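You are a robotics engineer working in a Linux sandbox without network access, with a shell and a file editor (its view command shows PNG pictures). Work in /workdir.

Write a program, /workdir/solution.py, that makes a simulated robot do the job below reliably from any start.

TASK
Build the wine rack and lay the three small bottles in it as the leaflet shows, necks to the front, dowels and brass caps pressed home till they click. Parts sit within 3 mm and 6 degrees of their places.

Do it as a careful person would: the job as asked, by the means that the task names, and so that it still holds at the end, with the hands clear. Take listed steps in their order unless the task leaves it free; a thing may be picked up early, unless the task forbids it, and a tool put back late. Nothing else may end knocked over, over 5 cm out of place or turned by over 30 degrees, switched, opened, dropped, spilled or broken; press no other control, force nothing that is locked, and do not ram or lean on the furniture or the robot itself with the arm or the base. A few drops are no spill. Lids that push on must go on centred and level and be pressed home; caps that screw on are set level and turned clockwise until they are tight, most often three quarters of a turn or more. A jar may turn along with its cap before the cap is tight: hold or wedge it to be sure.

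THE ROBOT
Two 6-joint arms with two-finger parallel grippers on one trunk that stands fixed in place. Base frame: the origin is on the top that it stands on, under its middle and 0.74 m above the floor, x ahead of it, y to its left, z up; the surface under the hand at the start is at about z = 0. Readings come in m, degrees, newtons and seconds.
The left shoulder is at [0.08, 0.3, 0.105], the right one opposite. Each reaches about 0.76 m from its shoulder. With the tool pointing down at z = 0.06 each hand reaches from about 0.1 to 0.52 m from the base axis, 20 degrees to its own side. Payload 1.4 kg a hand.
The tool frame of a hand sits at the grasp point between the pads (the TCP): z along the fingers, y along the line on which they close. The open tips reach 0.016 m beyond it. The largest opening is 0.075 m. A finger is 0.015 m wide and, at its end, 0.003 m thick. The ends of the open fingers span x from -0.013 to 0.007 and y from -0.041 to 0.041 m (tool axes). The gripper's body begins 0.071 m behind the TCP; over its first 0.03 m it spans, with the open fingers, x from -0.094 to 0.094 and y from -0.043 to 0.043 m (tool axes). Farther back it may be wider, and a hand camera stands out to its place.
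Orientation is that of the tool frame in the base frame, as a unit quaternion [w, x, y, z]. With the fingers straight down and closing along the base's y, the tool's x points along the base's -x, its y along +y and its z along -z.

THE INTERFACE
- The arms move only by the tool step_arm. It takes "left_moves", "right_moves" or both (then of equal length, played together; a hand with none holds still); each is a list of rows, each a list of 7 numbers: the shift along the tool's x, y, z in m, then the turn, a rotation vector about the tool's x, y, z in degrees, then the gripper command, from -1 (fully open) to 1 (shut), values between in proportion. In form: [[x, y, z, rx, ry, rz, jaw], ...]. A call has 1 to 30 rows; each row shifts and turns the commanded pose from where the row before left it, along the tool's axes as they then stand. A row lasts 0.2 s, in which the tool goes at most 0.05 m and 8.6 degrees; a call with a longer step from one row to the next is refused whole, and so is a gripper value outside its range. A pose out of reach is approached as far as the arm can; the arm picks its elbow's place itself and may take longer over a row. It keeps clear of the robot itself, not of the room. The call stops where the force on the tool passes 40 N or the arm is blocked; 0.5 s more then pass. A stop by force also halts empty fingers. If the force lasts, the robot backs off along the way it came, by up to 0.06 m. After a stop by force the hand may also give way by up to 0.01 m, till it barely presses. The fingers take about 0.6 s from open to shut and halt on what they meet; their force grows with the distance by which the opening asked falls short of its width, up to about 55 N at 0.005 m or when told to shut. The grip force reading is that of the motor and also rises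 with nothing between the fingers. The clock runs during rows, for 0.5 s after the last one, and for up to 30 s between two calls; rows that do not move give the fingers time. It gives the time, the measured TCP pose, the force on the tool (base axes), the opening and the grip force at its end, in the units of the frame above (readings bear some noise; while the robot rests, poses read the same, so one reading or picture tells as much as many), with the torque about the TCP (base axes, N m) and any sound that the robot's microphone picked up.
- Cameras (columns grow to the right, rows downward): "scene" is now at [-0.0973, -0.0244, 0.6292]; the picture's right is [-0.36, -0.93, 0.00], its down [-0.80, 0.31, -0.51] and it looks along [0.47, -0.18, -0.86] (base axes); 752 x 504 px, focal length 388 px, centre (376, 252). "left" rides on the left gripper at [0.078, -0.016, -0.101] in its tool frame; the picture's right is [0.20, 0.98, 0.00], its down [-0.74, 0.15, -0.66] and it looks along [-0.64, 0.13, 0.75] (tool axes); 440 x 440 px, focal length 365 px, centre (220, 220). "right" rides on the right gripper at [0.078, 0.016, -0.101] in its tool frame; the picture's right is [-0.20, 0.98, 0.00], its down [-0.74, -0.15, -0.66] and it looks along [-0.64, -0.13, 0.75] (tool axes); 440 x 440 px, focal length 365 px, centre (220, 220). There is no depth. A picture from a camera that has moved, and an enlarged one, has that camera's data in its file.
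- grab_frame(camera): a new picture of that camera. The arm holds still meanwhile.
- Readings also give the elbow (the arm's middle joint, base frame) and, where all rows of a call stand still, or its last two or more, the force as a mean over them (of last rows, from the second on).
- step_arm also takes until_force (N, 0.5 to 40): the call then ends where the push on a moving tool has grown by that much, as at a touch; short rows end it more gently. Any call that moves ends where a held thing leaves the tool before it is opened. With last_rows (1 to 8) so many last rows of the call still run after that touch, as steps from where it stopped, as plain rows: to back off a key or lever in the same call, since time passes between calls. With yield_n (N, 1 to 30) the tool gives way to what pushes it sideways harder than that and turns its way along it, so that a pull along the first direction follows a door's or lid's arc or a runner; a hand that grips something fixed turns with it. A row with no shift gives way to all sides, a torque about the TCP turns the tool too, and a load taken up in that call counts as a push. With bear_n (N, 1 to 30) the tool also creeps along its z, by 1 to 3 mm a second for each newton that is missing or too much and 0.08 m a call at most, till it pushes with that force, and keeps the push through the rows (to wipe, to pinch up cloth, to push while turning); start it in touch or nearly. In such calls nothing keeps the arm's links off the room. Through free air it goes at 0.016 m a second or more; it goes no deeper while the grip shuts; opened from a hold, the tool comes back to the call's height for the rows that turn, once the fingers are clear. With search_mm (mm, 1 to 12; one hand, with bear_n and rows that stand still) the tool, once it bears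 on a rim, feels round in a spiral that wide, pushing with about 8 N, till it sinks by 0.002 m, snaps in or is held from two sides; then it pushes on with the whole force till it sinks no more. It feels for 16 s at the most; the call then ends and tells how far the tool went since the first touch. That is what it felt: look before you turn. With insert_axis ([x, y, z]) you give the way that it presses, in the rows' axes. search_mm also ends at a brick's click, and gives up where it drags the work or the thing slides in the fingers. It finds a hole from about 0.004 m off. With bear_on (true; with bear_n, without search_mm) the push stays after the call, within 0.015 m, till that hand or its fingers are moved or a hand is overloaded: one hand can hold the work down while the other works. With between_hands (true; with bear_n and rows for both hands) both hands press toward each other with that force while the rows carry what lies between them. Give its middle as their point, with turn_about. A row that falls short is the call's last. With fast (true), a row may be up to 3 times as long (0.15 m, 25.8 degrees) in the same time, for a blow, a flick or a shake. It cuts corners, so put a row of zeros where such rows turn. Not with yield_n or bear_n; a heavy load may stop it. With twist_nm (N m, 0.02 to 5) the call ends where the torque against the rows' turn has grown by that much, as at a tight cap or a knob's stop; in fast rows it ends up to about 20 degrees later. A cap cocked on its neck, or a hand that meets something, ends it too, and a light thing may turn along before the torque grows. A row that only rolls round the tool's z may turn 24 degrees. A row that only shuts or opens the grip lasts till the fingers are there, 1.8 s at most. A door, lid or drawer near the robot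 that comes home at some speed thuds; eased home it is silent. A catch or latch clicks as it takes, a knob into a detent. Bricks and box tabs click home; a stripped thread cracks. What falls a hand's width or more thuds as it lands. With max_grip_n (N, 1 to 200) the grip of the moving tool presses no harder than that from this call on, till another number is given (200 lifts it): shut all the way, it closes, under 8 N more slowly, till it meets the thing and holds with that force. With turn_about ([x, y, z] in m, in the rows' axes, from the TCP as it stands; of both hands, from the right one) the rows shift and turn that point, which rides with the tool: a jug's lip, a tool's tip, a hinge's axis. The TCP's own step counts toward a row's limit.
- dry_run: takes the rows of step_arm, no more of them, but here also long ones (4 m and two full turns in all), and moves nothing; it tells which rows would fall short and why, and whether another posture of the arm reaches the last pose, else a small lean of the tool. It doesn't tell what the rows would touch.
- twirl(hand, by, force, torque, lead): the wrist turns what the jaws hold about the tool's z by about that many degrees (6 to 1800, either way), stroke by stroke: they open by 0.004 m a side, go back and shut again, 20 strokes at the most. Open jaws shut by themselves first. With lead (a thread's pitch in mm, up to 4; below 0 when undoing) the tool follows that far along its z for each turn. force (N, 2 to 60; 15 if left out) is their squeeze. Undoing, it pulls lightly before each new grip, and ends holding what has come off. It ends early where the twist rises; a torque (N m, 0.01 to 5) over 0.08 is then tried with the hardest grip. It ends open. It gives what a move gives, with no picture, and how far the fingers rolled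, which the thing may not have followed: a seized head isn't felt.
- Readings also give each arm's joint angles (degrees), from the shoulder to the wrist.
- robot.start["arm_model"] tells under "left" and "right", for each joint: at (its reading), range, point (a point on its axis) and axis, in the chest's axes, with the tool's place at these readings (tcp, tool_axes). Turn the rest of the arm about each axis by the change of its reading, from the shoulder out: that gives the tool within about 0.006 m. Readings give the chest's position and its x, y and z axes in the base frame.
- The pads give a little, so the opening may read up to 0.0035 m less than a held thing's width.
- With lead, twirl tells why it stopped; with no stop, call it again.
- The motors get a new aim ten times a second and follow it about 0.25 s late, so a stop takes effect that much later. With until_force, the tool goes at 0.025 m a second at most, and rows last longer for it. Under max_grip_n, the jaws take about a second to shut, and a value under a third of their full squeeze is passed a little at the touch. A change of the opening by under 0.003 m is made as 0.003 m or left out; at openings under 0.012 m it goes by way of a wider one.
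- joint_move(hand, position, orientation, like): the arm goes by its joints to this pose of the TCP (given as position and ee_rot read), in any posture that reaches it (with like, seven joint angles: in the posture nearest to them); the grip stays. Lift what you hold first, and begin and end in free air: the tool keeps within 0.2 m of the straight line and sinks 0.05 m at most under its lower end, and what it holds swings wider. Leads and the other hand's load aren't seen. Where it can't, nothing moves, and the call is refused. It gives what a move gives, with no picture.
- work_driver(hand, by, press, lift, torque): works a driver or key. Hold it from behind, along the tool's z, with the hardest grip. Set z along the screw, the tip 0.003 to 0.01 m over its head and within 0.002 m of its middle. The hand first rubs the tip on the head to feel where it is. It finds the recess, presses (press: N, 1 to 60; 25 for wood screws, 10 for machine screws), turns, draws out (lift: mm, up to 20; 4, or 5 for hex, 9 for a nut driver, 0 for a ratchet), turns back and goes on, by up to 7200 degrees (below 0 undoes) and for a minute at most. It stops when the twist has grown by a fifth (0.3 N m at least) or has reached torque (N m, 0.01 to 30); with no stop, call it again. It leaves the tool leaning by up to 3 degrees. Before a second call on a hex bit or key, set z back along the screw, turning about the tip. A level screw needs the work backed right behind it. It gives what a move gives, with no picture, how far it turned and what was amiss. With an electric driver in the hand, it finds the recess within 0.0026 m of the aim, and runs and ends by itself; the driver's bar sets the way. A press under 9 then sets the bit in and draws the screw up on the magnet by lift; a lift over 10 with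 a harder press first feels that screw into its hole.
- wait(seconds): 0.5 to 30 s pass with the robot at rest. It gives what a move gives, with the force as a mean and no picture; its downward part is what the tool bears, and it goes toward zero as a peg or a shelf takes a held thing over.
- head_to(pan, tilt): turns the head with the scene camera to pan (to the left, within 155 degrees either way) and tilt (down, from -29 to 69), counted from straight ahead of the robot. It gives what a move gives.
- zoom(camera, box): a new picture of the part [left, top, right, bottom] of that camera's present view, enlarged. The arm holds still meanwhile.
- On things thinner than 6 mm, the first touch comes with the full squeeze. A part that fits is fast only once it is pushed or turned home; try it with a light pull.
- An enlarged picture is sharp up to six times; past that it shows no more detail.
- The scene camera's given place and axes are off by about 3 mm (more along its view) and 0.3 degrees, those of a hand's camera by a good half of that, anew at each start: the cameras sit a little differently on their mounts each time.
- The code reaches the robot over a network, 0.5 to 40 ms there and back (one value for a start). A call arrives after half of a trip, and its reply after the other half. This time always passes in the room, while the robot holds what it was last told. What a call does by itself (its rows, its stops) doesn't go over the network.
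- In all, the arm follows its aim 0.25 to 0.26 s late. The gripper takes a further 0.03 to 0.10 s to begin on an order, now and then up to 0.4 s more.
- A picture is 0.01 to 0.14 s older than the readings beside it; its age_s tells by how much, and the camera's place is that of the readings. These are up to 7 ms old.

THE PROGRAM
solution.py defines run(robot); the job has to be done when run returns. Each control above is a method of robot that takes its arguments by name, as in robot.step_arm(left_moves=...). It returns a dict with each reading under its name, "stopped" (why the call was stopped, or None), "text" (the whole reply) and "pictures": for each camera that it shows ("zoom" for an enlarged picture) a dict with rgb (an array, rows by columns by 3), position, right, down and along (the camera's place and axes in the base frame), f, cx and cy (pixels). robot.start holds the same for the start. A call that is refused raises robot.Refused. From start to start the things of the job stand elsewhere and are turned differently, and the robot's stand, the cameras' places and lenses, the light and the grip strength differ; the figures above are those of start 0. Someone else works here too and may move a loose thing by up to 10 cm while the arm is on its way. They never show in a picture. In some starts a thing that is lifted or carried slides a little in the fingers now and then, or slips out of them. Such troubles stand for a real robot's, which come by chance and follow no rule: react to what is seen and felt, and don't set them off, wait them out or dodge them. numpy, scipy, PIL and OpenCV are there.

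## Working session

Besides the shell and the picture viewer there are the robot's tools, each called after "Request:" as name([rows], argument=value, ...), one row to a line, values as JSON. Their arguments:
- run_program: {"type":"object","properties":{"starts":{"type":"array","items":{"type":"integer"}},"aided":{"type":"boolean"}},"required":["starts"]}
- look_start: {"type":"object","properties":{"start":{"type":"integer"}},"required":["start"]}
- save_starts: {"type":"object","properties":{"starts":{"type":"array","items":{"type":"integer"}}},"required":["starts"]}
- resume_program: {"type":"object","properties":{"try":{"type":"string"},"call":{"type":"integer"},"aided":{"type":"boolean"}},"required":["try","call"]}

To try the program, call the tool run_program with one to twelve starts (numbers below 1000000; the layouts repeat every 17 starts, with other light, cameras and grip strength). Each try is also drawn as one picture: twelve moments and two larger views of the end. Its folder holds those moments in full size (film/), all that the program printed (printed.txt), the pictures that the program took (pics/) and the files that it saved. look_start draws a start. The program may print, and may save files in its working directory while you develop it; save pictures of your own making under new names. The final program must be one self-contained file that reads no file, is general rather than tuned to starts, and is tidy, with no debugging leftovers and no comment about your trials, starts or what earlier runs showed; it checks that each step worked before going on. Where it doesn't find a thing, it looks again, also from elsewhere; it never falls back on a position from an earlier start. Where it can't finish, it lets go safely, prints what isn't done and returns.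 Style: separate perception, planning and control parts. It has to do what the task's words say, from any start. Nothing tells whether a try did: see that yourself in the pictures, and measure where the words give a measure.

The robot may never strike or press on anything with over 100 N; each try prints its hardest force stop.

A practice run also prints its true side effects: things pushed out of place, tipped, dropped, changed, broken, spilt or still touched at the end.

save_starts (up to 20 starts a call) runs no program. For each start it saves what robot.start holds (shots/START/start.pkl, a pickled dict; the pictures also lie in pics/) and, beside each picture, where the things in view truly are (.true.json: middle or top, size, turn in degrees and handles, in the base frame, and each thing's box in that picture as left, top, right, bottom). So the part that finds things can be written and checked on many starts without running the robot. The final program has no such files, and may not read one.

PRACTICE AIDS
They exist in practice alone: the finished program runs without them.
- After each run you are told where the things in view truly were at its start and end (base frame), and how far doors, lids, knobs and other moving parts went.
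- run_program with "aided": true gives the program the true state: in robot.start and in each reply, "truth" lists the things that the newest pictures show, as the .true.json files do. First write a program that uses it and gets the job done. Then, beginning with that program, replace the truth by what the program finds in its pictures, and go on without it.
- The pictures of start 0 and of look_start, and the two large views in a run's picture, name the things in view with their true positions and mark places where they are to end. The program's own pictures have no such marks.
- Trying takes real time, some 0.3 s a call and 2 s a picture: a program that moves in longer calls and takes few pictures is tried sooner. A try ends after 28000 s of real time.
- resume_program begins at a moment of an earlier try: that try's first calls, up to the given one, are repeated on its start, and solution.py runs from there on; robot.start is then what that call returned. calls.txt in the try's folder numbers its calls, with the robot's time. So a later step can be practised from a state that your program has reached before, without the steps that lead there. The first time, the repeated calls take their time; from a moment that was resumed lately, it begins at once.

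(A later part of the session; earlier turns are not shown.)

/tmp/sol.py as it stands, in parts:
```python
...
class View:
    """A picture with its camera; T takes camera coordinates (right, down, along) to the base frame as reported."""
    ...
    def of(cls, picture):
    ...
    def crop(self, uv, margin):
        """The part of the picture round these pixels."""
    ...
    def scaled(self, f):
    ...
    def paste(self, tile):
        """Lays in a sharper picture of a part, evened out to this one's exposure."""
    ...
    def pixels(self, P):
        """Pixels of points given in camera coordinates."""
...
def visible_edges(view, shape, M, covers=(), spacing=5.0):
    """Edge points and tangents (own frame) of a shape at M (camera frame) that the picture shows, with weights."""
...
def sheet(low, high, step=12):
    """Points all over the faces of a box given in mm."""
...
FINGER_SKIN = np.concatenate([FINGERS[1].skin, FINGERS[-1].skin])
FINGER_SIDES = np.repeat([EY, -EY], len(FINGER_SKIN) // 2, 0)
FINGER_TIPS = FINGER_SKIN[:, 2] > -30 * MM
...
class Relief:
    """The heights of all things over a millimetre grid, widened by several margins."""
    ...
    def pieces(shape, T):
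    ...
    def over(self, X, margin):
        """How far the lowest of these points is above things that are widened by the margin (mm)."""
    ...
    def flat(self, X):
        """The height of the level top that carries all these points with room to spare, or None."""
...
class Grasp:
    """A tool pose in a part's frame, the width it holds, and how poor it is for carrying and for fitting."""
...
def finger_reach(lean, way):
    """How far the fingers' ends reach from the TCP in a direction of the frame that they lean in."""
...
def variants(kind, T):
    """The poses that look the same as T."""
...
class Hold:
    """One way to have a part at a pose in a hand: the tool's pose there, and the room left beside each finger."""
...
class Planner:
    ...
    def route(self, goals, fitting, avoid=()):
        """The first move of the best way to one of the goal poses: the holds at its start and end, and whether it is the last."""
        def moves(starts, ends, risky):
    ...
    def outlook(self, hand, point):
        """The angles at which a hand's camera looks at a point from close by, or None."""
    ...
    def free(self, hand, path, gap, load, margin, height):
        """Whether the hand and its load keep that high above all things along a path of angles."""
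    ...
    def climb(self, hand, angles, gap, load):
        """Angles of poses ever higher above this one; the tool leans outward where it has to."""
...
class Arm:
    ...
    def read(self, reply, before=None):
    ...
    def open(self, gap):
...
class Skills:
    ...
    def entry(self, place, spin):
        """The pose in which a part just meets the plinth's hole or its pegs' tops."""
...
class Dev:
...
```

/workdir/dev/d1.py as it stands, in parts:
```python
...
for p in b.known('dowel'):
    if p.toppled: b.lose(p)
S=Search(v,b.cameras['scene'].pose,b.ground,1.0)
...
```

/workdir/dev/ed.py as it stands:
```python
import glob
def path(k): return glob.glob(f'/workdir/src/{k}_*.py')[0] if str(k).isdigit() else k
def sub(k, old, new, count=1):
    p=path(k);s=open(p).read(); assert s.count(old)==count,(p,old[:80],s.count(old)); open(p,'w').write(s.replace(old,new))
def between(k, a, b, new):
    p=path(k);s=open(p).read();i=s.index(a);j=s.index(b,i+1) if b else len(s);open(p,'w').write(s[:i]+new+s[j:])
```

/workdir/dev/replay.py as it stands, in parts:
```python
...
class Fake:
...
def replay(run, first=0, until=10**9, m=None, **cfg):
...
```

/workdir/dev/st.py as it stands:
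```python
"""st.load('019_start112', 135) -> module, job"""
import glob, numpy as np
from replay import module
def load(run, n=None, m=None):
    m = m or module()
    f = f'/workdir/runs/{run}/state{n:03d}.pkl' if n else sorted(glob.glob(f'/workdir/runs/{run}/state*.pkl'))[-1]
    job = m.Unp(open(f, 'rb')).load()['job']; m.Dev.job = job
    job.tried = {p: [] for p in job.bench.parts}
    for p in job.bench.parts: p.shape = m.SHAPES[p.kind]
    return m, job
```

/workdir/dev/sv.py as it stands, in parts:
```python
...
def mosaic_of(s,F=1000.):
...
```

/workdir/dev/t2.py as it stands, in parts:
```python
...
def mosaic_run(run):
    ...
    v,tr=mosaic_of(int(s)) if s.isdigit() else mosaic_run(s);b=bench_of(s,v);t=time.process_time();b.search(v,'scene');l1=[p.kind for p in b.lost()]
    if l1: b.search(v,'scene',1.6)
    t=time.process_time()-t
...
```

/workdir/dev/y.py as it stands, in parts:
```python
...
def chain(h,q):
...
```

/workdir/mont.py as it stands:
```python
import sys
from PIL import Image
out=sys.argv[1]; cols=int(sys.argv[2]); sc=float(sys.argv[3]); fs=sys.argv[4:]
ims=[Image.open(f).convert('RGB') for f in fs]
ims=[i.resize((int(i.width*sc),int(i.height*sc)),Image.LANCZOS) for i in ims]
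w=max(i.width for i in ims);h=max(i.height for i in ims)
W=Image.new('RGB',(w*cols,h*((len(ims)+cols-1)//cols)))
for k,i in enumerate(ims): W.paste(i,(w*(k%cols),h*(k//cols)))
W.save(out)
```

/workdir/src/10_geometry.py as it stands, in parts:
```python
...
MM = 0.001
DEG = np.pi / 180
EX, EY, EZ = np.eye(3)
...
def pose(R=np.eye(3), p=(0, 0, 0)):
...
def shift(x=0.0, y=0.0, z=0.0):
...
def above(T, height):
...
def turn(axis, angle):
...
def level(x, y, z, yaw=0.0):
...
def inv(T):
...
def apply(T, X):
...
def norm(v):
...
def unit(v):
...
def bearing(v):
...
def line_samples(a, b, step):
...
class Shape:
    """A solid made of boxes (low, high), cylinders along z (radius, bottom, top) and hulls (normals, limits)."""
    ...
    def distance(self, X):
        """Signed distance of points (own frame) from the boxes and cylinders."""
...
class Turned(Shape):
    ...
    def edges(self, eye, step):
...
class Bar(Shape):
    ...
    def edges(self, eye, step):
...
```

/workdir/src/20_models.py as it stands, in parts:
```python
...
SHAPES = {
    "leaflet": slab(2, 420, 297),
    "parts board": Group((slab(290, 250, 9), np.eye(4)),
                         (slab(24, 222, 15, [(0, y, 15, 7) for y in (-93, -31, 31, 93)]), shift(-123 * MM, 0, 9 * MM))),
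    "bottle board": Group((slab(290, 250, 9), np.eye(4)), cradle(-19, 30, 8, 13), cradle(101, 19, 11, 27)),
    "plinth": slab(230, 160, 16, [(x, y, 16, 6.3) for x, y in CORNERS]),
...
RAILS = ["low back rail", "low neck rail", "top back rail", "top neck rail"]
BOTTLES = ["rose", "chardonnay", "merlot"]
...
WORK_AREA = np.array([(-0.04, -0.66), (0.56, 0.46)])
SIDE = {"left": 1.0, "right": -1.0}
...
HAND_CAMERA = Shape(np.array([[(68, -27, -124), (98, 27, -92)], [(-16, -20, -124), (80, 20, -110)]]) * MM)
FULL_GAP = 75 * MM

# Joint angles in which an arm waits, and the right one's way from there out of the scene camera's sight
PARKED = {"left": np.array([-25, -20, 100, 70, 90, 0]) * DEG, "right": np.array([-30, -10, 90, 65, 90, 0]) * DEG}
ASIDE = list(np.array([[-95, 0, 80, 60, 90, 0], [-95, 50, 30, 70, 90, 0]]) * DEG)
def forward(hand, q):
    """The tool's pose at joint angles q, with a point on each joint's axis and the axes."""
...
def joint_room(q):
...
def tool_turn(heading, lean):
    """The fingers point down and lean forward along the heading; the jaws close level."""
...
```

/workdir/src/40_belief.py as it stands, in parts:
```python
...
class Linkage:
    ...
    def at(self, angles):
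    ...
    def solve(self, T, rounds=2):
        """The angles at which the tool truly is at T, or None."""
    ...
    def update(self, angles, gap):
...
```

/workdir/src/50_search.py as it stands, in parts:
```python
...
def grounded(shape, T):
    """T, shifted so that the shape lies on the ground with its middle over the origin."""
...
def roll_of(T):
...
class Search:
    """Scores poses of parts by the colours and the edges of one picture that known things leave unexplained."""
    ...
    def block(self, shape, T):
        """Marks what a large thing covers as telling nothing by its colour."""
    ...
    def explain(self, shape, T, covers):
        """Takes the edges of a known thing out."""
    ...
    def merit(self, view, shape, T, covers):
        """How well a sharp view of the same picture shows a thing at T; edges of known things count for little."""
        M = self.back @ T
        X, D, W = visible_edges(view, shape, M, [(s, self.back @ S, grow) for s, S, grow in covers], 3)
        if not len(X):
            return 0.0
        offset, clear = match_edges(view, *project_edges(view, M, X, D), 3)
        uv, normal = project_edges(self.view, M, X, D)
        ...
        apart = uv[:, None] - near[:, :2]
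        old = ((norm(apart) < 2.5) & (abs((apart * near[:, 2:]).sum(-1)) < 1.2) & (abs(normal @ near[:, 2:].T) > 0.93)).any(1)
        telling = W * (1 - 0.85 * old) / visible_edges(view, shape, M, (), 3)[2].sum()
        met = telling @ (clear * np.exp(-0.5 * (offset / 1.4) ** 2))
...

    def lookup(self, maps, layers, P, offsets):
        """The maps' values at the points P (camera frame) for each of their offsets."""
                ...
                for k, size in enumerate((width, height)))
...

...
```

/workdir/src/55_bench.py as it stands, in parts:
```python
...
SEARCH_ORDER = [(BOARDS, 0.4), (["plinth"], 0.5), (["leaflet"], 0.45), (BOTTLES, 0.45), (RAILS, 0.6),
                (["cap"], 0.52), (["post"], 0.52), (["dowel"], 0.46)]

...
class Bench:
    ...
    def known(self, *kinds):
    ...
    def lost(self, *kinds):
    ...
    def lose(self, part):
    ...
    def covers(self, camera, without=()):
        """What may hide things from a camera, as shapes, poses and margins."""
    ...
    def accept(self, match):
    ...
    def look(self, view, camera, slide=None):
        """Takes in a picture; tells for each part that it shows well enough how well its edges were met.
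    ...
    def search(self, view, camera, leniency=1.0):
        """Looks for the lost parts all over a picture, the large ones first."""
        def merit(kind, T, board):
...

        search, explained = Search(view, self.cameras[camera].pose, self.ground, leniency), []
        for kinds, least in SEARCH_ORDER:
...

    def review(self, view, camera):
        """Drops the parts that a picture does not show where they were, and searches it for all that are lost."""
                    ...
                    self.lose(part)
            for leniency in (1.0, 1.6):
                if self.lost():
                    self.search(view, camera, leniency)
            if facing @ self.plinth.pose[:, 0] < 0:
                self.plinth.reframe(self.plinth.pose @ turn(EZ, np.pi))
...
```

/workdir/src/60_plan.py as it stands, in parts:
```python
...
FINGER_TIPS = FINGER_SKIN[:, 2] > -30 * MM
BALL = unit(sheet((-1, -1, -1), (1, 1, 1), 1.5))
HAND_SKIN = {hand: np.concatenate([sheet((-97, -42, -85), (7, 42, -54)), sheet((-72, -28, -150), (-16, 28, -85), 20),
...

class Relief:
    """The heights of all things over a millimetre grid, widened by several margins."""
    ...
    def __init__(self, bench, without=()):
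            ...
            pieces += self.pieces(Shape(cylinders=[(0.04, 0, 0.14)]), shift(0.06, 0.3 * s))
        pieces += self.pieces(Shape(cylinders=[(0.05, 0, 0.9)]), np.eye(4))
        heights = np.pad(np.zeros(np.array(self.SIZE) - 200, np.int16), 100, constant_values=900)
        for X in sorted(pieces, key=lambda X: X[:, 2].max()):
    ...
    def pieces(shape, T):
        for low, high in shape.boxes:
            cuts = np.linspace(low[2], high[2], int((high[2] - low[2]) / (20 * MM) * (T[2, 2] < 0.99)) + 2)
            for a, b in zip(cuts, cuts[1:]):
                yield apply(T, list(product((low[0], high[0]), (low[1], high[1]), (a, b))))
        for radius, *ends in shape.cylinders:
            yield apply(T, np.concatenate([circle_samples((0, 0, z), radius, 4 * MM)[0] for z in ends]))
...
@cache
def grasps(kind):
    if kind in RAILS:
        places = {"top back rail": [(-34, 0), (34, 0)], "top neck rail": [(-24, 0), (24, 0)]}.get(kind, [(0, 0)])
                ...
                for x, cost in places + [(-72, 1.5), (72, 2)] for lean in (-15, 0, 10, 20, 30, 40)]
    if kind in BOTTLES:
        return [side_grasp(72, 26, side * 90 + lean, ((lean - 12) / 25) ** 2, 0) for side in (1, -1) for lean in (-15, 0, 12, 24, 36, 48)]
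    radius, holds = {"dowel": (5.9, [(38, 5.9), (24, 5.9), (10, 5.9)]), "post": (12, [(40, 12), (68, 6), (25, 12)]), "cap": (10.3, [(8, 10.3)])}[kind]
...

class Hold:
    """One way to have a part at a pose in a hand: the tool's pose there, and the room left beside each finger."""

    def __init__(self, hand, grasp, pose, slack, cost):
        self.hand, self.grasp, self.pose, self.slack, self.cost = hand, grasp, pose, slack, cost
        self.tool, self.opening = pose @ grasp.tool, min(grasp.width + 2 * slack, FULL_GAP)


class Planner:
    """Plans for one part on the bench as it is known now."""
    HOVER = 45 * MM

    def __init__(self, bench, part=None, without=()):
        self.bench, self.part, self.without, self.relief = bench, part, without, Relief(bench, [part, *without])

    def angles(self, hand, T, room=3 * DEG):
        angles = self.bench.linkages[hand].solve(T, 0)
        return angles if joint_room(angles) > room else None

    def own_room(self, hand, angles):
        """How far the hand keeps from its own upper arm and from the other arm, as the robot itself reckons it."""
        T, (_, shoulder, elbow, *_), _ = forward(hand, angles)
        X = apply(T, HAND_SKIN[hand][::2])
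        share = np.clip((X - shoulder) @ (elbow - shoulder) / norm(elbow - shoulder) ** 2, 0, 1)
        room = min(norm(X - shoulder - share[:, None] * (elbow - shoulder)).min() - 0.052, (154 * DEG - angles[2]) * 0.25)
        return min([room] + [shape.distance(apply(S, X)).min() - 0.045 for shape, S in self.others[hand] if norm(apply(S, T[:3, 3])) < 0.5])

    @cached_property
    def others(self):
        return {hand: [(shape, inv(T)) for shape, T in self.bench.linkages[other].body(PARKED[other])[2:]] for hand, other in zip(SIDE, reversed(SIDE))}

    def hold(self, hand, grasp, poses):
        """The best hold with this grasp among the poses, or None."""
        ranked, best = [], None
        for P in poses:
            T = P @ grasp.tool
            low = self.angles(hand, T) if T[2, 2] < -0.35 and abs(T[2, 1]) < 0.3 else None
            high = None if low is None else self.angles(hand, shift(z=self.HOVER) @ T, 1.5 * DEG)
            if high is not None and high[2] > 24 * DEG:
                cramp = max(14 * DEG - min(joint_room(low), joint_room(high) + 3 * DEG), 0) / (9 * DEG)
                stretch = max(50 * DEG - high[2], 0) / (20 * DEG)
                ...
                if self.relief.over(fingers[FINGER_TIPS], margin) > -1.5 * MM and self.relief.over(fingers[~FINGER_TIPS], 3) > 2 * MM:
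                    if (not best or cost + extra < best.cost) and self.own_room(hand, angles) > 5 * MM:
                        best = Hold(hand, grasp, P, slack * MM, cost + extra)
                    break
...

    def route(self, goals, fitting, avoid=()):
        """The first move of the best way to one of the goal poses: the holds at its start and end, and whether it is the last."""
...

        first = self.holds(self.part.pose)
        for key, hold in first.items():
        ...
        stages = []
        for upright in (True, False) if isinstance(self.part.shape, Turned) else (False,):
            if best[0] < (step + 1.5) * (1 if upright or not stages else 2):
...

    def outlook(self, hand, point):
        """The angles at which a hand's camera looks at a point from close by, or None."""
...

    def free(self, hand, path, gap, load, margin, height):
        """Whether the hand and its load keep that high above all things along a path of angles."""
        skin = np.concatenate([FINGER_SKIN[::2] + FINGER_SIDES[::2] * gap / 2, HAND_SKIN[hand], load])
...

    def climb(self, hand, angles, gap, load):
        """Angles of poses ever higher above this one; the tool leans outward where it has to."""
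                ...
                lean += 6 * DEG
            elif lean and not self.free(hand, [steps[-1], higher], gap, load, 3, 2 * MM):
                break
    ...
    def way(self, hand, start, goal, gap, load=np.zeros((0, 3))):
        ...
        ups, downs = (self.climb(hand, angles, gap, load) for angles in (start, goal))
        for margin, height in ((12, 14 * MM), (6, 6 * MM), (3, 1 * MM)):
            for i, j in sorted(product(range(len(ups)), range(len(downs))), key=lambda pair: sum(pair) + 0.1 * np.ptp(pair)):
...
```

```bash
cd /workdir/dev; cat > e.py <<'EOF'
from ed import *
between(50,'''        telling = W * (1 - 0.85 * old)''','''    def lookup(''','''        met, merits = clear * np.exp(-0.5 * (offset / 1.4) ** 2), []
        _, all_D, all_W = visible_edges(view, shape, M, (), 3)
        for lengthwise in (True, False):
            telling = W * (1 - 0.85 * old) * ((abs(D[:, 2]) > 0.7) == lengthwise)
            prior = 0.12 * all_W @ ((abs(all_D[:, 2]) > 0.7) == lengthwise) + 1e-6
            merits.append((telling @ met + prior / 3) / (telling.sum() + prior))
        return np.mean(merits) - 0.15 * np.average(old, weights=W)

''')
sub(50,'''"""How well a sharp view of the same picture shows a thing at T; edges of known things count for little."""''','''"""How well a sharp view of the same picture shows the sides and the ends of a round part at T, beyond known edges."""''')
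EOF
python e.py; cat > d1.sh <<'EOF'
for s in $*; do echo $s; python d1.py $s | grep True | cut -c1-130 | python -c "
import sys,re
L=[(float(re.search(r'\] (\d\.\d\d) ',l).group(1)),l) for l in sys.stdin if re.search(r'\] (\d\.\d\d) ',l)]
for f,l in sorted(L)[::-1][:4]: print(l.rstrip())"; done
EOF
sh d1.sh 18 27 33 22
```

```text
18
27
[187.  21.   6.] True [184.  21.  11.] [185.  22.   7.] 0.63 (array([185.,  22.,   7.]), np.float64(0.66))
[430.  81.  15.] True [430.  81.  15.] [430.  82.  15.] 0.50 (array([430.,  82.,  15.]), np.float64(0.54))
[332.  44.  15.] True [333.  44.  15.] [335.  43.  15.] 0.49 (array([335.,  40.,  15.]), np.float64(0.55))
[ 379. -393.   15.] True [ 379. -393.   15.] [ 383. -392.   15.] 0.44 (array([ 384., -392.,   15.]), np.float64(0.46))
33
[224.  15.  15.] True [218.  14.  26.] [222.  12.  16.] 0.74 (array([222.,  11.,  16.]), np.float64(0.82))
[222.  15.  15.] True [222.  15.  15.] [222.  11.  15.] 0.74 (array([222.,  11.,  15.]), np.float64(0.82))
[ 398. -389.   15.] True [ 398. -389.   15.] [ 394. -389.   15.] 0.48 (array([ 393., -389.,   15.]), np.float64(0.52))
[ 444. -485.   15.] True [ 430. -472.   32.] [ 428. -466.   34.] 0.34 (array([ 429., -465.,   33.]), np.float64(0.48))
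22
[130. 229.   6.] True [130. 229.   6.] [132. 230.   6.] 0.88 (array([133., 230.,   6.]), np.float64(0.96))
[ 344. -433.   15.] True [ 344. -433.   15.] [ 345. -432.   15.] 0.45 (array([ 346., -432.,   15.]), np.float64(0.48))
[ 342. -348.   15.] True [ 342. -348.   15.] [ 340. -350.   15.] 0.45 (array([ 339., -351.,   15.]), np.float64(0.5))
[ 339. -433.   15.] True [ 339. -433.   15.] [ 341. -432.   15.] 0.44 (array([ 341., -432.,   15.]), np.float64(0.44))Traceback (most recent call last):
  File "/workdir/dev/d1.py", line 9, in <module>
    part=b.lost('dowel')[0]
         ~~~~~~~~~~~~~~~^^^
IndexError: list index out of range
```

```bash
cd /workdir/dev; python t2.py 18 & python t2.py 022_start131; wait; python - <<'EOF'
from t2 import *
for s,kind in (('18','dowel'),('022_start131','cap')):
    b=pickle.load(open(f'bench{s}.pkl','rb')); v,tr=mosaic_of(int(s)) if s.isdigit() else mosaic_run(s); im=cv2.imread(f'/workdir/pics/det{s}.png')
    print([(np.round(p.middle*1e3),p.parent is not None,round(p.pose[2,2],2)) for p in b.known(kind)],[q['centre'] for q in tr if q['kind']==kind])
    C=np.array([q['centre'] for q in tr if q['kind']==kind]);M=np.array([p.middle for p in b.known(kind)]);d=norm(C[:,None]-M)
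    for k,p in enumerate((C[d.min(1).argmax()],M[d.min(0).argmax()])):
        u=v.pixels(apply(inv(b.cameras['scene'].pose),np.array(p))).astype(int); r=70
        a=np.clip(u-r,0,None)
        cv2.imwrite(f'/workdir/pics/c{kind}{k}.png',cv2.resize(im[a[1]:a[1]+2*r,a[0]:a[0]+2*r],(400,400),interpolation=cv2.INTER_CUBIC))
EOF
cd ..; python mont.py pics/m.png 2 1 pics/cdowel0.png pics/cdowel1.png pics/ccap0.png pics/ccap1.png
```

```text
18 26s err 1.1/2.9 lost [] [] ['dowel [0.194, 0.011, 0.015] off 87'] rail 0.89 cap 0.90 post 0.78 dowel 0.54 bott 0.82
022_start131 27s err 1.9/5.7 lost ['cap'] [] ['cap [0.137, -0.446, 0.02] off 69'] rail 0.88 cap 0.67 post 0.76 dowel 0.69 bott 0.80
[(array([211.,  93.,  35.]), True, np.float64(1.0)), (array([212., 155.,  35.]), True, np.float64(1.0)), (array([212., 217.,  35.]), True, np.float64(1.0)), (array([205., 212.,  48.]), False, np.float64(1.0))] [[0.212, 0.218, 0.035], [0.212, 0.156, 0.035], [0.212, 0.094, 0.035], [0.194, 0.011, 0.015]]
[(array([ 157., -520.,   19.]), False, np.float64(1.0)), (array([ 140., -378.,   19.]), False, np.float64(1.0)), (array([ 153., -334.,   19.]), False, np.float64(1.0)), (array([ 222., -425.,   19.]), False, np.float64(-0.01))] [[0.137, -0.446, 0.02], [0.153, -0.333, 0.02], [0.14, -0.377, 0.02]]
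```

View /workdir/pics/m.png

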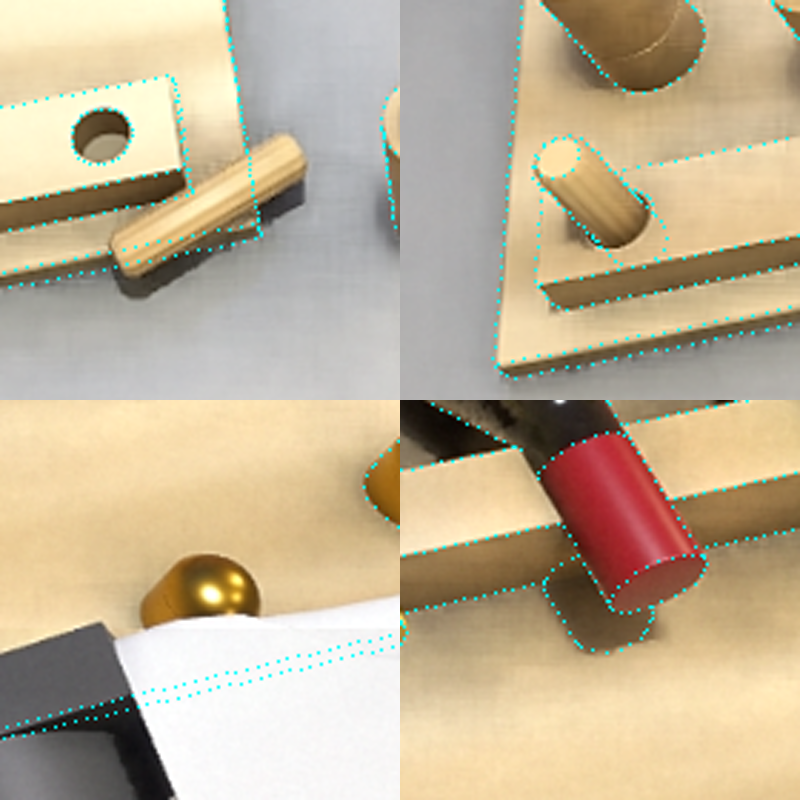

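```bash
cd /workdir/dev; cat > e.py <<'EOF'
from ed import *
between(55,'''        search, explained = Search(view''','''    def review(''','''        def explain():
            search.back = inv(self.cameras[camera].pose)
            for part in filterfalse(explained.__contains__, self.known()):
                explained.append(part)
                search.explain(part.shape, part.pose, self.covers(camera, [part]))
                if part.kind in ["leaflet", *BOTTLES]:
                    search.block(part.shape, part.pose)

        if not self.lost():
            return
        search, explained = Search(view, self.cameras[camera].pose, self.ground, leniency), []
        explain()
        for kinds, least in SEARCH_ORDER:
            trials = [(kind, *trial) for kind in kinds if self.lost(kind) for trial in self.trials(search, view, camera, kind)]
            merits = [merit(kind, T, board)[0] + 0.1 * bool(board) + 0.05 * T[2, 2] for kind, T, board in trials]
            for index in np.argsort(merits)[::-1]:
                kind = trials[index][0]
                if merits[index] > 0.7 * least and self.lost(kind):
                    fit, match = merit(*trials[index])
                    if fit > least:
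                        self.accept(match)
                        self.lost(kind)[0].state = "loose"
                        explain()

''')
sub(55,'''    def review(self, view, camera):''','''    def review(self, view, camera, insist):''')
sub(55,'''            for leniency in (1.0, 1.6):
                if self.lost():
                    self.search(view, camera, leniency)
''','''            self.search(view, camera)
            if insist or any(part.shape.reach > 50 * MM for part in self.lost()):
                self.search(view, camera, 1.6)
''')
sub('d1.py','''    if p.toppled: b.lose(p)''','''    if p.parent is None: b.lose(p)''')
EOF
python e.py; python d1.py 18
```

```text
[196.   9.   6.] True [191.   9.  15.] [191.   8.  15.] 0.59 (array([191.,   8.,  15.]), np.float64(0.59))
[  59. -484.    6.] False [  59. -484.    6.] [  59. -484.    6.] 0.00 None
[ 399. -398.   15.] True [ 399. -398.   15.] [ 399. -397.   15.] 0.44 (array([ 399., -397.,   15.]), np.float64(0.46))
[194.  18.  15.] True [194.  18.  15.] [194.  18.  15.] 0.33 (array([196.,  16.,  16.]), np.float64(0.32))
[  74. -636.    6.] False [  74. -636.    6.] [  74. -636.    6.] 0.00 None
[  74. -616.    6.] False [  74. -616.    6.] [  74. -616.    6.] 0.00 None
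[  72. -599.    6.] False [  72. -599.    6.] [  72. -599.    6.] 0.00 None
[  54. -454.    6.] False [  54. -454.    6.] [  54. -454.    6.] 0.00 None
[  69. -571.    6.] False [  69. -571.    6.] [  69. -571.    6.] 0.00 None
[206.  10.   6.] True [195.  10.  30.] [196.  10.  28.] 0.33 (array([198.,   9.,  29.]), np.float64(0.31))
[457. 144.  15.] True [458. 144.  15.] [458. 144.  15.] 0.36 (array([458., 144.,  15.]), np.float64(0.4))
[457. 161.  15.] True [458. 161.  15.] [457. 161.  15.] 0.36 (array([457., 160.,  15.]), np.float64(0.39))
```

```bash
cd /workdir/dev; sed -i 's/(\["cap"\], 0.52), (\["post"\], 0.52), (\["dowel"\], 0.46)/(["cap"], 0.55), (["post"], 0.55), (["dowel"], 0.48)/' ../src/55_bench.py; sed -i "s/    if l1: b.search(v,'scene',1.6)/    pass/" t2.py; (python t2.py 18 19 21 24 25 022_start120 022_start123 > /tmp/t2a.txt 2>&1) & (python t2.py 27 29 30 31 022_start129 022_start131 022_start132 > /tmp/t2b.txt 2>&1); wait; cat /tmp/t2a.txt /tmp/t2b.txt | cut -c1-200
```

```text
18 27s err 1.2/2.9 lost [] [] [] rail 0.89 cap 0.91 post 0.78 dowel 0.59 bott 0.82
19 24s err 0.9/3.0 lost [] [] [] rail 0.88 cap 0.89 post 0.80 dowel 0.73 bott 0.83
21 21s err 1.9/4.5 lost [] [] [] rail 0.88 cap 0.84 post 0.76 dowel 0.71 bott 0.80
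24 23s err 1.7/3.6 lost [] [] [] rail 0.89 cap 0.90 post 0.78 dowel 0.74 bott 0.83
25 25s err 0.7/1.9 lost [] [] [] rail 0.87 cap 0.87 post 0.78 dowel 0.75 bott 0.83
022_start120 25s err 1.3/3.5 lost [] [] [] rail 0.89 cap 0.84 post 0.74 dowel 0.60 bott 0.82
022_start123 30s err 1.1/2.9 lost [] [] [] rail 0.90 cap 0.88 post 0.78 dowel 0.66 bott 0.81
27 27s err 1.1/2.8 lost [] [] ['dowel [0.192, 0.021, 0.015] off 9'] rail 0.86 cap 0.78 post 0.78 dowel 0.63 bott 0.77
29 24s err 1.9/5.7 lost ['cap'] ['cap'] ['cap [0.137, -0.446, 0.02] off 70'] rail 0.87 cap 0.85 post 0.76 dowel 0.74 bott 0.80
30 22s err 0.8/1.8 lost [] [] [] rail 0.88 cap 0.83 post 0.74 dowel 0.72 bott 0.81
31 25s err 0.9/2.6 lost [] [] [] rail 0.86 cap 0.81 post 0.77 dowel 0.69 bott 0.80
022_start129 26s err 1.4/3.9 lost [] [] [] rail 0.91 cap 0.91 post 0.78 dowel 0.59 bott 0.82
022_start131 26s err 1.9/5.7 lost ['cap'] ['cap'] ['cap [0.137, -0.446, 0.02] off 69'] rail 0.88 cap 0.85 post 0.76 dowel 0.69 bott 0.80
022_start132 33s err 1.0/5.9 lost [] [] [] rail 0.92 cap 0.91 post 0.77 dowel 0.67 bott 0.81
```

```bash
cd /workdir/dev; grep -n -E "survey|\*\*|== adv" ../runs/022_start134/dev.txt | cut -c1-150 | tail -32; ls ../runs/022_start134/state* | xargs -n1 basename | tr '\n' ' '
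```

```text
57:90 131s   == advance 2 cpu 25 post0 [ 3.8 -1.1 -1. ]
117:183 244s   == advance 3 cpu 28 post0 [ 3.8 -0.9 -1.1]
126:200 268s      **  stopped in row 1 (right hand): the force on the tool passed its limit at 40 N (the readings are from after the stop); the comman
128:203 271s   == advance 3 cpu 32 post0 [ 3.9 -0.9 -1.1]
129:203 271s   survey
131:221 288s    survey: lost [] post0 [ 3.8 -0.8 -1.1]
146:241 315s   == advance 3 cpu 39 post0 [ 3.8 -0.9 -1.1]
147:241 315s   survey
149:259 331s    survey: lost [] post0 [ 3.8 -0.9 -1.1]
167:284 365s   == advance 3 cpu 46 
168:284 365s   survey
170:301 378s    survey: lost [] 
185:328 419s   == advance 3 cpu 51 
208:357 454s   == advance 4 cpu 53 
216:368 470s     **  stopped in row 6 (right hand): the held thing left the tool; the commanded pose is now the measured one
218:371 474s   == advance 4 cpu 54 
219:371 474s   survey
221:388 494s    survey: lost ['low back rail'] 
224:398 509s     **  the fingers did not get down to the low neck rail
226:400 512s   == advance 4 cpu 59 
227:400 512s   survey
229:418 532s    survey: lost ['low back rail'] 
233:422 540s     **  stopped in row 5 (left hand): the force on the tool passed its limit at 40 N (the readings are from after the stop); the commande
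235:425 543s   == advance 4 cpu 65 
236:425 543s   survey
238:442 561s    survey: lost ['low back rail'] 
243:453 582s     **  the fingers missed the low neck rail
245:455 585s   == advance 4 cpu 70 
246:455 585s   survey
248:472 607s    survey: lost ['low back rail'] 
252:480 619s     **  stopped in row 3 (left hand): the force on the tool passed its limit at 44 N (the readings are from after the stop); the commande
254:483 622s   == advance 4 cpu 78 
state001.pkl state038.pkl state065.pkl state090.pkl state183.pkl state203.pkl state241.pkl state284.pkl state328.pkl state357.pkl state371.pkl state400.pkl state425.pkl state455.pkl state483.pkl 
```

```bash
cd /workdir/dev; cat > rs.py <<'EOF'
"""rs.py RUN N: redoes the survey that follows state N with the present code; writes pics/rs.png and /tmp/rs.pkl"""
import sys,pickle,time,numpy as np,cv2
import st,replay
def resurvey(run,n,insist=False):
    m,job=st.load(run,n);b=job.bench;F=replay.Fake(f'/workdir/runs/{run}',n);v=None
    for k,name,kw,r in F.log:
        if name=='grab_frame' and kw['camera']=='scene' and v is None:
            w=m.View.of(dict(r['pictures']['scene'],rgb=cv2.imread(F.files[k])[...,::-1].copy()));v=w.crop(w.pixels(m.apply(m.inv(w.T),list(m.product(*m.WORK_AREA.T,(0,.09))))),4).scaled(1000)
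        elif name=='zoom' and v is not None: v.paste(m.View.of(dict(r['pictures']['zoom'],rgb=cv2.imread(F.files[k])[...,::-1].copy())))
        elif v is not None: break
    b.cameras['scene'].local=v.T
    b.linkages['left'].update(m.PARKED['left'],.075);b.linkages['right'].update(m.ASIDE[1],.075)
    m.Dev.keep=0;m.Dev.log=open('/tmp/rs.txt','w');import os;os.chdir('/tmp');m.Dev.n=0
    b.review(v,'scene',insist);b.look(v,'scene');os.chdir('/workdir/dev')
    b.linkages['right'].update(m.PARKED['right'],.075)
    cv2.imwrite('/workdir/pics/rs.png',cv2.imread('/tmp/v000.jpg'))
    return m,job,v
if __name__=='__main__':
    m,job,v=resurvey(sys.argv[1],int(sys.argv[2]));b=job.bench
    print('lost',[p.kind for p in b.lost()]);print(open('/tmp/rs.txt').read()[-600:])
    for p in b.known(*m.RAILS): print(p.kind,p.state,np.round(p.middle*1e3),'roll %.1f yaw %.1f pitch %.1f'%tuple(np.degrees([m.roll_of(p.pose),m.bearing(p.pose[:,0]),p.pose[2,0]])))
    job.tried={};job.mishaps=None
    for v in job.eyes.lenses.values(): v.cache={};v.__dict__.pop('tone',None)
    pickle.dump({'job':job,'n':0},open('/tmp/rs.pkl','wb'))
EOF
python rs.py 022_start134 371; python - <<'EOF'
import cv2
im=cv2.imread('/workdir/pics/rs.png');print(im.shape);cv2.imwrite('/workdir/pics/m.png',im[150:750,100:900])
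EOF
```

```text
lost []
0 0s  look scene f1000 n22 cpu0.4 
0 0s  look scene f1000 n23 cpu0.2 

low back rail loose [332.  83.  21.] roll 91.3 yaw -90.2 pitch -0.6
low neck rail loose [364. 123.  25.] roll -0.2 yaw 89.8 pitch -0.0
top back rail loose [412. 123.  19.] roll -0.0 yaw 89.8 pitch -0.1
top neck rail loose [460. 123.  25.] roll -0.2 yaw 89.8 pitch -0.0
(1208, 2307, 3)
```

View /workdir/pics/m.png

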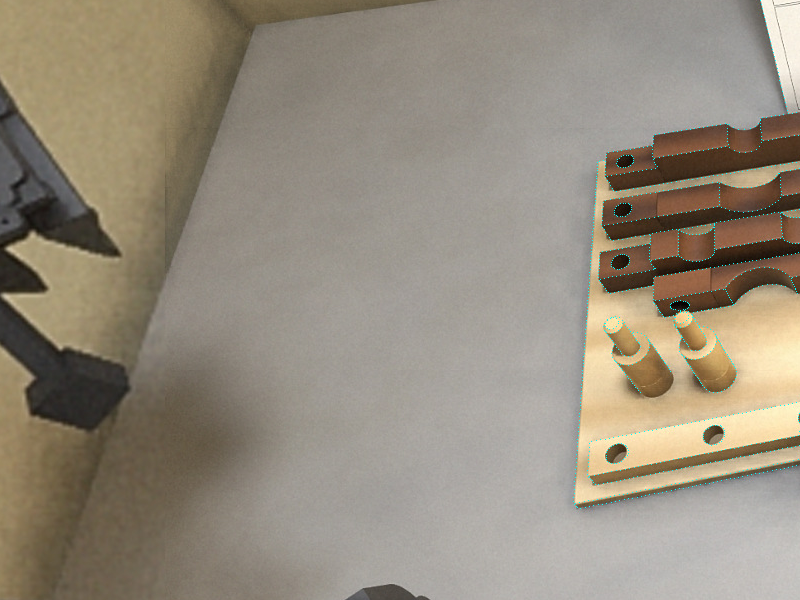

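```bash
cd /workdir/runs; grep -H -A4 "nudge" 02[12]*/dev.txt | cut -c1-200 | head -20; grep -H "grip dowel" 022*/dev.txt | grep -v "z 37 " | cut -c1-170; cd ..
```

```text
022_start120/dev.txt:126 190s    grip dowel3[197  12  15] hold(right lean -90 x 10 z 24 slack 7 cost 0.6 head 21)
022_start120/dev.txt:143 216s    grip dowel3[ 149 -131    6] hold(right lean 58 x -11 z 38 slack 9 cost 3.0 head -177)
022_start121/dev.txt:139 205s    grip dowel0[198 -39   6] hold(right lean -52 x 10 z 38 slack 9 cost 3.1 head 157)
022_start127/dev.txt:162 218s    grip dowel2[237  40  15] hold(right lean -46 x 10 z 24 slack 2 cost 7.2 head 66)
022_start129/dev.txt:167 230s    grip dowel3[192  16  16] hold(right lean -90 x 10 z 24 slack 7 cost 1.6 head -178)
022_start129/dev.txt:186 262s    grip dowel3[ 228 -175   22] hold(right lean 58 x -11 z 38 slack 9 cost 1.6 head -89)
022_start131/dev.txt:260 352s    grip dowel0[ 366 -324   34] hold(right lean -46 x 10 z 38 slack 9 cost 0.0 head 1)
022_start132/dev.txt:131 187s    grip dowel3[234 235  16] hold(left lean 90 x -10 z 38 slack 7 cost 1.3 head 87)
022_start132/dev.txt:150 220s    grip dowel3[165  35   6] hold(right lean -46 x 10 z 38 slack 9 cost 0.1 head 90)
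022_start134/dev.txt:192 257s    grip dowel0[241 -28   6] hold(right lean -40 x 9 z 38 slack 9 cost 1.1 head 35)
022_start134/dev.txt:263 334s    grip dowel0[ 376 -385   18] hold(right lean -90 x 10 z 24 slack 5 cost 2.2 head -104)
022_start134/dev.txt:311 394s    grip dowel0[ 271 -221    6] hold(right lean -46 x 10 z 38 slack 9 cost 2.6 head 88)
022_start135/dev.txt:146 205s    grip dowel3[218   7  15] hold(right lean -90 x 11 z 24 slack 9 cost 0.2 head 88)
022_start135/dev.txt:180 252s    grip dowel3[ 149 -233    6] hold(right lean 64 x -11 z 38 slack 9 cost 2.5 head -25)
022_start135/dev.txt:199 278s    grip dowel3[ 149 -233    6] hold(right lean 58 x -11 z 38 slack 5 cost 5.4 head -32)
```

```bash
cd /workdir/dev; cat > e.py <<'EOF'
from ed import *
between(60,'BALL = unit(','class Relief','''PALM_SKIN = np.concatenate([sheet((-97, -42, -85), (7, 42, -54)), sheet((-72, -28, -150), (-16, 28, -85), 20)])
BALL = unit(sheet((-1, -1, -1), (1, 1, 1), 0.9))
LENS = {hand: np.array([83, -16 * s, -108]) * MM for hand, s in SIDE.items()}
HAND_SKIN = {hand: np.concatenate([PALM_SKIN, lens + 23 * MM * BALL, line_samples(lens * (0, 1, 1), lens, 10 * MM)[0],
                                   np.array([-44, 0, -166]) * MM + 42 * MM * BALL]) for hand, lens in LENS.items()}


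def finger_skin(gap):
    return FINGER_SKIN + FINGER_SIDES * gap / 2


''')
sub(20,'''FULL_GAP = 75 * MM
''','''ARM_PLATES = Shape(np.array([[(24, y - 100, 0), (96, y + 100, 20)] for y in (300, -300)]) * MM)
FULL_GAP = 75 * MM
''')
sub(60,'''        pieces += self.pieces(Shape(cylinders=[(0.05, 0, 0.9)]), np.eye(4))
''','''        pieces += chain(self.pieces(Shape(cylinders=[(0.05, 0, 0.9)]), np.eye(4)), self.pieces(ARM_PLATES, np.eye(4)))
''')
sub(60,'''            cuts = np.linspace(low[2], high[2], int((high[2] - low[2]) / (20 * MM) * (T[2, 2] < 0.99)) + 2)
            for a, b in zip(cuts, cuts[1:]):
                yield apply(T, list(product((low[0], high[0]), (low[1], high[1]), (a, b))))
''','''            axis = np.argmax((high - low) * np.abs(T[2, :3]) * np.sqrt(1 - T[2, :3] ** 2 + 1e-9))
            cuts = np.linspace(low[axis], high[axis], int((high - low)[axis] * abs(T[2, axis]) / (4 * MM) * (abs(T[2, axis]) < 0.99)) + 2)
            for span in zip(cuts, cuts[1:]):
                yield apply(T, list(product(*(span if k == axis else (low[k], high[k]) for k in range(3)))))
''')
between(60,'''@cache
def grasps(kind):''','''    if kind in BOTTLES:
        return [side''','''def rail_grasps(kind):
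    """Takes a rail across its width from its top, or by the middle of its section from the other three sides."""
    boxes, found = SHAPES[kind].boxes / MM, []
    middle, far = {"top back rail": (34, 74), "top neck rail": (24, 61), "low neck rail": (0, 61), "low back rail": (0, 74)}[kind]
    for x, cost in dict([(-101, 3), (101, 3), (-far, 1.5), (far, 2), (-middle, 0), (middle, 0)]).items():
        height = boxes[(boxes[:, 0, 0] < x + 6) & (boxes[:, 1, 0] > x - 6), 1, 2].max()
        for roll, lean in product((0, 90, 180, -90), (-15, 0, 10, 20, 30, 40)):
            depth = (1 if roll else height / 2 - 2.5) * MM - finger_reach(lean, -EZ)
            tool = shift(x * MM, 0, height / 2 * MM) @ turn(EX, -roll * DEG) @ shift(z=-depth) @ tool_turn(0, lean * DEG)
            found.append(Grasp(tool, height if roll % 180 else 24, cost + ((lean - 15) / 25) ** 2, np.inf if cost == 3 else 0))
    return found


@cache
def grasps(kind):
    if kind in RAILS:
        return rail_grasps(kind)
''')
between(60,'class Hold:','    def route(','''class Hold:
    """One way to have a part at a pose in a hand: the tool's pose there, and the room left beside each finger.

    Beside a ledge, the hand comes down till it is that much short, and rakes the part aside by its sidestep.
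    """

    def __init__(self, hand, grasp, pose, slack, cost, sidestep=0.0, ledge=0.0):
        self.hand, self.grasp, self.pose, self.slack, self.cost = hand, grasp, pose, slack, cost
        self.tool, self.opening = pose @ grasp.tool, min(grasp.width + 2 * slack, FULL_GAP)
        self.sidestep, self.ledge = sidestep, ledge


class Planner:
    """Plans for one part on the bench as it is known now."""
    HOVER, TIP = 45 * MM, 58 * DEG

    def __init__(self, bench, part=None, without=()):
        self.bench, self.part, self.without, self.relief = bench, part, without, Relief(bench, [part, *without])

    def angles(self, hand, T, room=3 * DEG):
        angles = self.bench.linkages[hand].solve(T, 0)
        return angles if joint_room(angles) > room else None

    def own_room(self, hand, angles, gap):
        """How far the hand keeps from where the robot would stop it for coming too near to itself."""
        T, (_, shoulder, elbow, *_), _ = forward(hand, angles)
        X = apply(T, np.r_[finger_skin(gap)[::3], PALM_SKIN[::2], [LENS[hand]]])
        share = np.clip((X - shoulder) @ (elbow - shoulder) / norm(elbow - shoulder) ** 2, 0, 1)
        rooms = [norm(X - shoulder - share[:, None] * (elbow - shoulder)).min() - 0.06, (152 * DEG - angles[2]) * 0.25,
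                 ARM_PLATES.distance(X).min() - 0.018, np.hypot(X[:, 0], X[:, 1]).min() - 0.07]
        return min(rooms + [shape.distance(apply(S, X)).min() - 0.04 for shape, S in self.others[hand] if norm(apply(S, T[:3, 3])) < 0.5])

    @cached_property
    def others(self):
        bodies = {hand: linkage.body(PARKED[hand])[2:] for hand, linkage in self.bench.linkages.items()}
        return {hand: [(shape, inv(T)) for shape, T in bodies[other]] for hand, other in zip(SIDE, reversed(SIDE))}

    def postures(self, hand, grasp, poses):
        """The poses at which the arm can hold the part so, and hover over it, each with its cost and angles; the best first."""
        found, most_roll = [], 0.87 if self.part.kind in RAILS else 0.3
        for P in poses:
            T = P @ grasp.tool
            low = self.angles(hand, T) if T[2, 2] < -0.35 and abs(T[2, 1]) < most_roll else None
            high = None if low is None else self.angles(hand, above(T, self.HOVER), 1.5 * DEG)
            if high is not None and high[2] > 24 * DEG:
                cramp = max(14 * DEG - min(joint_room(low), joint_room(high) + 3 * DEG), 0) / (9 * DEG)
                stretch = max(50 * DEG - high[2], 0) / (20 * DEG)
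                span = (norm(T[:2, 3] - (0.06, 0.3 * SIDE[hand])) - 0.29) / 0.22
                wrist = 0.2 * low[5] ** 2 + 0.6 * (low[4] - np.pi / 2) ** 2 + min(20 * T[2, 1] ** 2, 2)
                found.append((cramp ** 2 + stretch ** 2 + span ** 2 + wrist + 0.3 * (hand == "left"), P, low))
        return sorted(found, key=lambda entry: entry[0])

    def finger_room(self, T, width):
        """The room to leave beside each finger at T and the cost of its tightness, or None."""
        for slack, margin, cost in ((9, 6, 0), (7, 3, 0.4), (4.5, 3, 1), (4, 1, 2.5), (2.5, 1, 5)):
            fingers = apply(T, finger_skin(width + 2 * slack * MM))
            if self.relief.over(fingers[FINGER_TIPS], margin) > -1.5 * MM and self.relief.over(fingers[~FINGER_TIPS], 3) > 2 * MM:
                return slack * MM, cost
        return None

    def hold(self, hand, grasp, poses, sidesteps=(0.0,)):
        """The best hold with this grasp among the poses, or None."""
        best = None
        for (cost, P, angles), sidestep in product(self.postures(hand, grasp, poses), sidesteps):
            if best and best.cost <= cost:
                break
            T = P @ grasp.tool @ shift(y=sidestep)
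            body = apply(T, HAND_SKIN[hand])
            if self.relief.over(body, 6) < 3 * MM or not (room := self.finger_room(T, grasp.width)):
                continue
            slack, ledge = room[0], 0.0
            cost += room[1] + float(self.relief.over(body, 12) < 8 * MM) + 1.5 * (body[:, 0].min() < 0.077)
            if sidestep:
                tips = apply(P @ grasp.tool, finger_skin(grasp.width + 2 * slack)[FINGER_TIPS])
                ledge, cost = max(-self.relief.over(tips, 1), 0), cost + 3
                if tips[:, 2].min() + ledge > apply(P, self.part.shape.skin)[:, 2].max() - 2 * MM:
                    continue
            if not best or cost < best.cost:
                room = self.own_room(hand, angles, grasp.width + 2 * slack)
                cost += (max(8 * MM - room, 0) / (6 * MM)) ** 2
                if room > -6 * MM and (not best or cost < best.cost):
                    best = Hold(hand, grasp, P, slack, cost, sidestep, ledge)
        return best

    def holds(self, T, sidesteps=(0.0,)):
        """The best hold of the part at T for each hand and grasp that has one."""
        poses = variants(self.part.kind, T)
        found = {key: self.hold(*key, poses, sidesteps) for key in product(SIDE, grasps(self.part.kind))}
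        return {key: hold for key, hold in found.items() if hold}

    def picks(self):
        """The holds by which the part can be taken from where it lies."""
        rolls = isinstance(self.part.shape, Turned) and not self.part.upright and self.part.kind not in BOTTLES
        return self.holds(self.part.pose, np.array((0, 6, -6, 11, -11) if rolls else (0,)) * MM)

    def stances(self):
        """The turns in which the part can be set down, the handiest first."""
        if self.part.kind in RAILS:
            return [turn(EX, np.pi / 2 * round(roll_of(self.part.pose) / (np.pi / 2)))]
        return [np.eye(4)] * (self.part.kind not in BOTTLES) + [turn(EY, np.pi / 2)]

    def resting_places(self, near, stance, count, keep_out=()):
        """Poses in which the part can be set down so turned on a free level top, spread out round a point."""
        shape, found, upright = self.part.shape, [], stance[2, 2] > 0.99
        if not isinstance(shape, Turned):
            yaws = np.arange(0, 180 if upright else 360, 30)
        else:
            yaws = np.arange(0, 1 if upright else 180 if self.part.kind == "dowel" else 360, 45)
        turns = [turn(EZ, yaw * DEG) @ grounded(shape, stance) for yaw in yaws]
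        spots = np.array(list(filterfalse(cramped_spot, product(np.arange(0.15, 0.47, 0.015), np.arange(-0.52, 0.42, 0.015)))))
        spots = spots[np.argsort(norm(spots - near[:2]))]
        for centre, radius in keep_out:
            spots = spots[norm(spots - centre[:2]) > radius + shape.reach * (len(turns) > 1)]
        while len(spots) and count:
            heights = [self.relief.flat(apply(shift(*spots[0]) @ S, shape.skin[::3])) for S in turns]
            poses = [shift(*spots[0], z) @ S for S, z in zip(turns, heights) if z is not None and z < 17 * MM]
            spots = spots[norm(spots - spots[0]) > (0.055 if poses else 0)]
            found, count = found + poses, count - bool(poses)
        return found

    def tipping_places(self):
        """Poses on an edge from which an overturned rail falls a quarter turn toward its foot."""
        stance = self.stances()[0]
        tipped = stance @ turn(EX, -np.sign(roll_of(stance) + 1e-6) * self.TIP)
        return self.resting_places(self.part.middle, tipped, 14, [(self.bench.plinth.middle, 0.05)])

''')
sub(60,'first = self.holds(self.part.pose)','first = self.picks()')
between(60,'''        for upright in (True, False) if isinstance''','    def outlook(','''        for rank, stance in enumerate(self.stances()):
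            if best[0] < (step + 1.5) * (1 + rank * bool(stages)) or not first:
                continue
            stands = isinstance(self.part.shape, Turned) and stance[2, 2] > 0.99
            for holds in map(self.holds, self.resting_places(between, stance, 12 if stands else 6)):
                rest = least([move for ends in lasts for move in moves(holds, ends, fitting)])[0]
                rest = min([rest] + [least(moves(holds, onward, False))[0] + step + left for onward, left in stages])
                best = least([best] + [(cost + step + rest, start, end, False) for cost, start, end in moves(first, holds, False)])
                stages += [(holds, rest)] * stands
        return best

    def nudge(self):
        """A push on the end of a lying part that slides it lengthwise to where it can be taken.

        Gives the hold of the shut fingers before the push, the shifts of their way, and the pose in which it should leave the part.
        """
        shape, crowded, found = self.part.shape, Planner(self.bench, self.part, self.without), []
        crowded.relief, along = Relief(self.bench, self.without), EX if self.part.kind in RAILS else EZ
        spine = shape.middle * (1 - along) + np.outer(np.linspace(shape.low @ along, shape.high @ along, 25), along)
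        spine, floor = apply(self.part.pose, spine), apply(self.part.pose, shape.skin)[:, 2].min()
        for (tail, head), length in product((spine[[0, -1]], spine[[-1, 0]]), (22 * MM, 40 * MM)):
            axis = unit((head - tail) * (1, 1, 0))
            T = shift(*length * axis) @ self.part.pose
            if self.relief.over(spine + length * axis, 3) < 2 * MM or not self.holds(T, np.array((0, 11, -11)) * MM * (along is EZ)):
                continue
            for hand, lean, run_up in product(SIDE, (-30, -15, 0, 15, 30, 45), (11 * MM, 18 * MM)):
                tips = Grasp(shift(z=(2.5 + abs(lean) / 10) * MM) @ tool_turn(0, lean * DEG) @ shift(z=-15.7 * MM), 0, 0)
                spot, shifts = (*(tail - run_up * axis)[:2], floor), [(run_up - 5 * MM) * axis, length * axis]
                start = crowded.hold(hand, tips, [level(*spot, yaw) for yaw in np.arange(0, 360, 15) * DEG])
                if start and (end := self.hold(hand, tips, [shift(*sum(shifts)) @ start.pose])):
                    found.append((start.cost + end.cost + 100 * run_up + 50 * length, start, shifts, T))
        return min(found, key=lambda entry: entry[0])[1:] if found else None

''')
sub(60,'self.own_room(hand, angles) > 5 * MM:\n                return angles','self.own_room(hand, angles, FULL_GAP) > 5 * MM:\n                return angles')
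between(60,'    def free(','    def climb(','''    def free(self, hand, path, gap, load, margin, height, room):
        """Whether the hand and its load keep that high above all things, and that much room from the robot, along a path of angles."""
        skin = np.concatenate([finger_skin(gap)[::2], HAND_SKIN[hand], load])
        for a, b in zip(path, path[1:]):
            for angles in np.linspace(a, b, int(np.abs(b - a).max() / (2.5 * DEG)) + 2)[1:]:
                T = self.bench.linkages[hand].at(angles)
                if self.relief.over(apply(T, skin), margin) < height or self.own_room(hand, angles, gap) < room:
                    return False
        return True

    def clear_of_all(self, hand, T):
        """T, raised as far as the empty hand needs."""
        skin = np.concatenate([finger_skin(FULL_GAP), HAND_SKIN[hand]])
        return above(T, max(30 * MM - self.relief.over(apply(T, skin), 12), 0))

''')
sub(60,'gap, load, 3, 2 * MM):','gap, load, 3, 2 * MM, -5 * MM):')
sub(60,'for margin, height in ((12, 14 * MM), (6, 6 * MM), (3, 1 * MM)):','for limits in ((12, 14 * MM, 3 * MM), (6, 6 * MM, 0), (3, 1 * MM, -10 * MM)):')
sub(60,'gap, load, margin, height):\n                        return','gap, load, *limits):\n                        return')
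EOF
python e.py; grep -n "resting_places\|\.holds(" ../src/[89]*.py t5.py
```

```text
../src/90_job.py:78:        goals = Planner(self.bench, part).resting_places(part.middle, part.kind not in BOTTLES + RAILS, 8, keep_out)
../src/90_job.py:161:        if any(Planner(self.bench, part, [other]).holds(part.pose) and clear(other) for other in neighbours):
../src/90_job.py:198:                self.skills.put_down(arm, [T for upright in (True, False) for T in planner.resting_places(part.middle, upright, 8)])
t5.py:20:        if norm(p.middle[:2]-pl.middle[:2])<.15 or norm(p.middle[:2]-F[:2,3])<.15: sim(b,p,None,False,lambda P:P.resting_places(p.middle,True,8,[(pl.middle,.17),(F[:3,3],.17)]))
```

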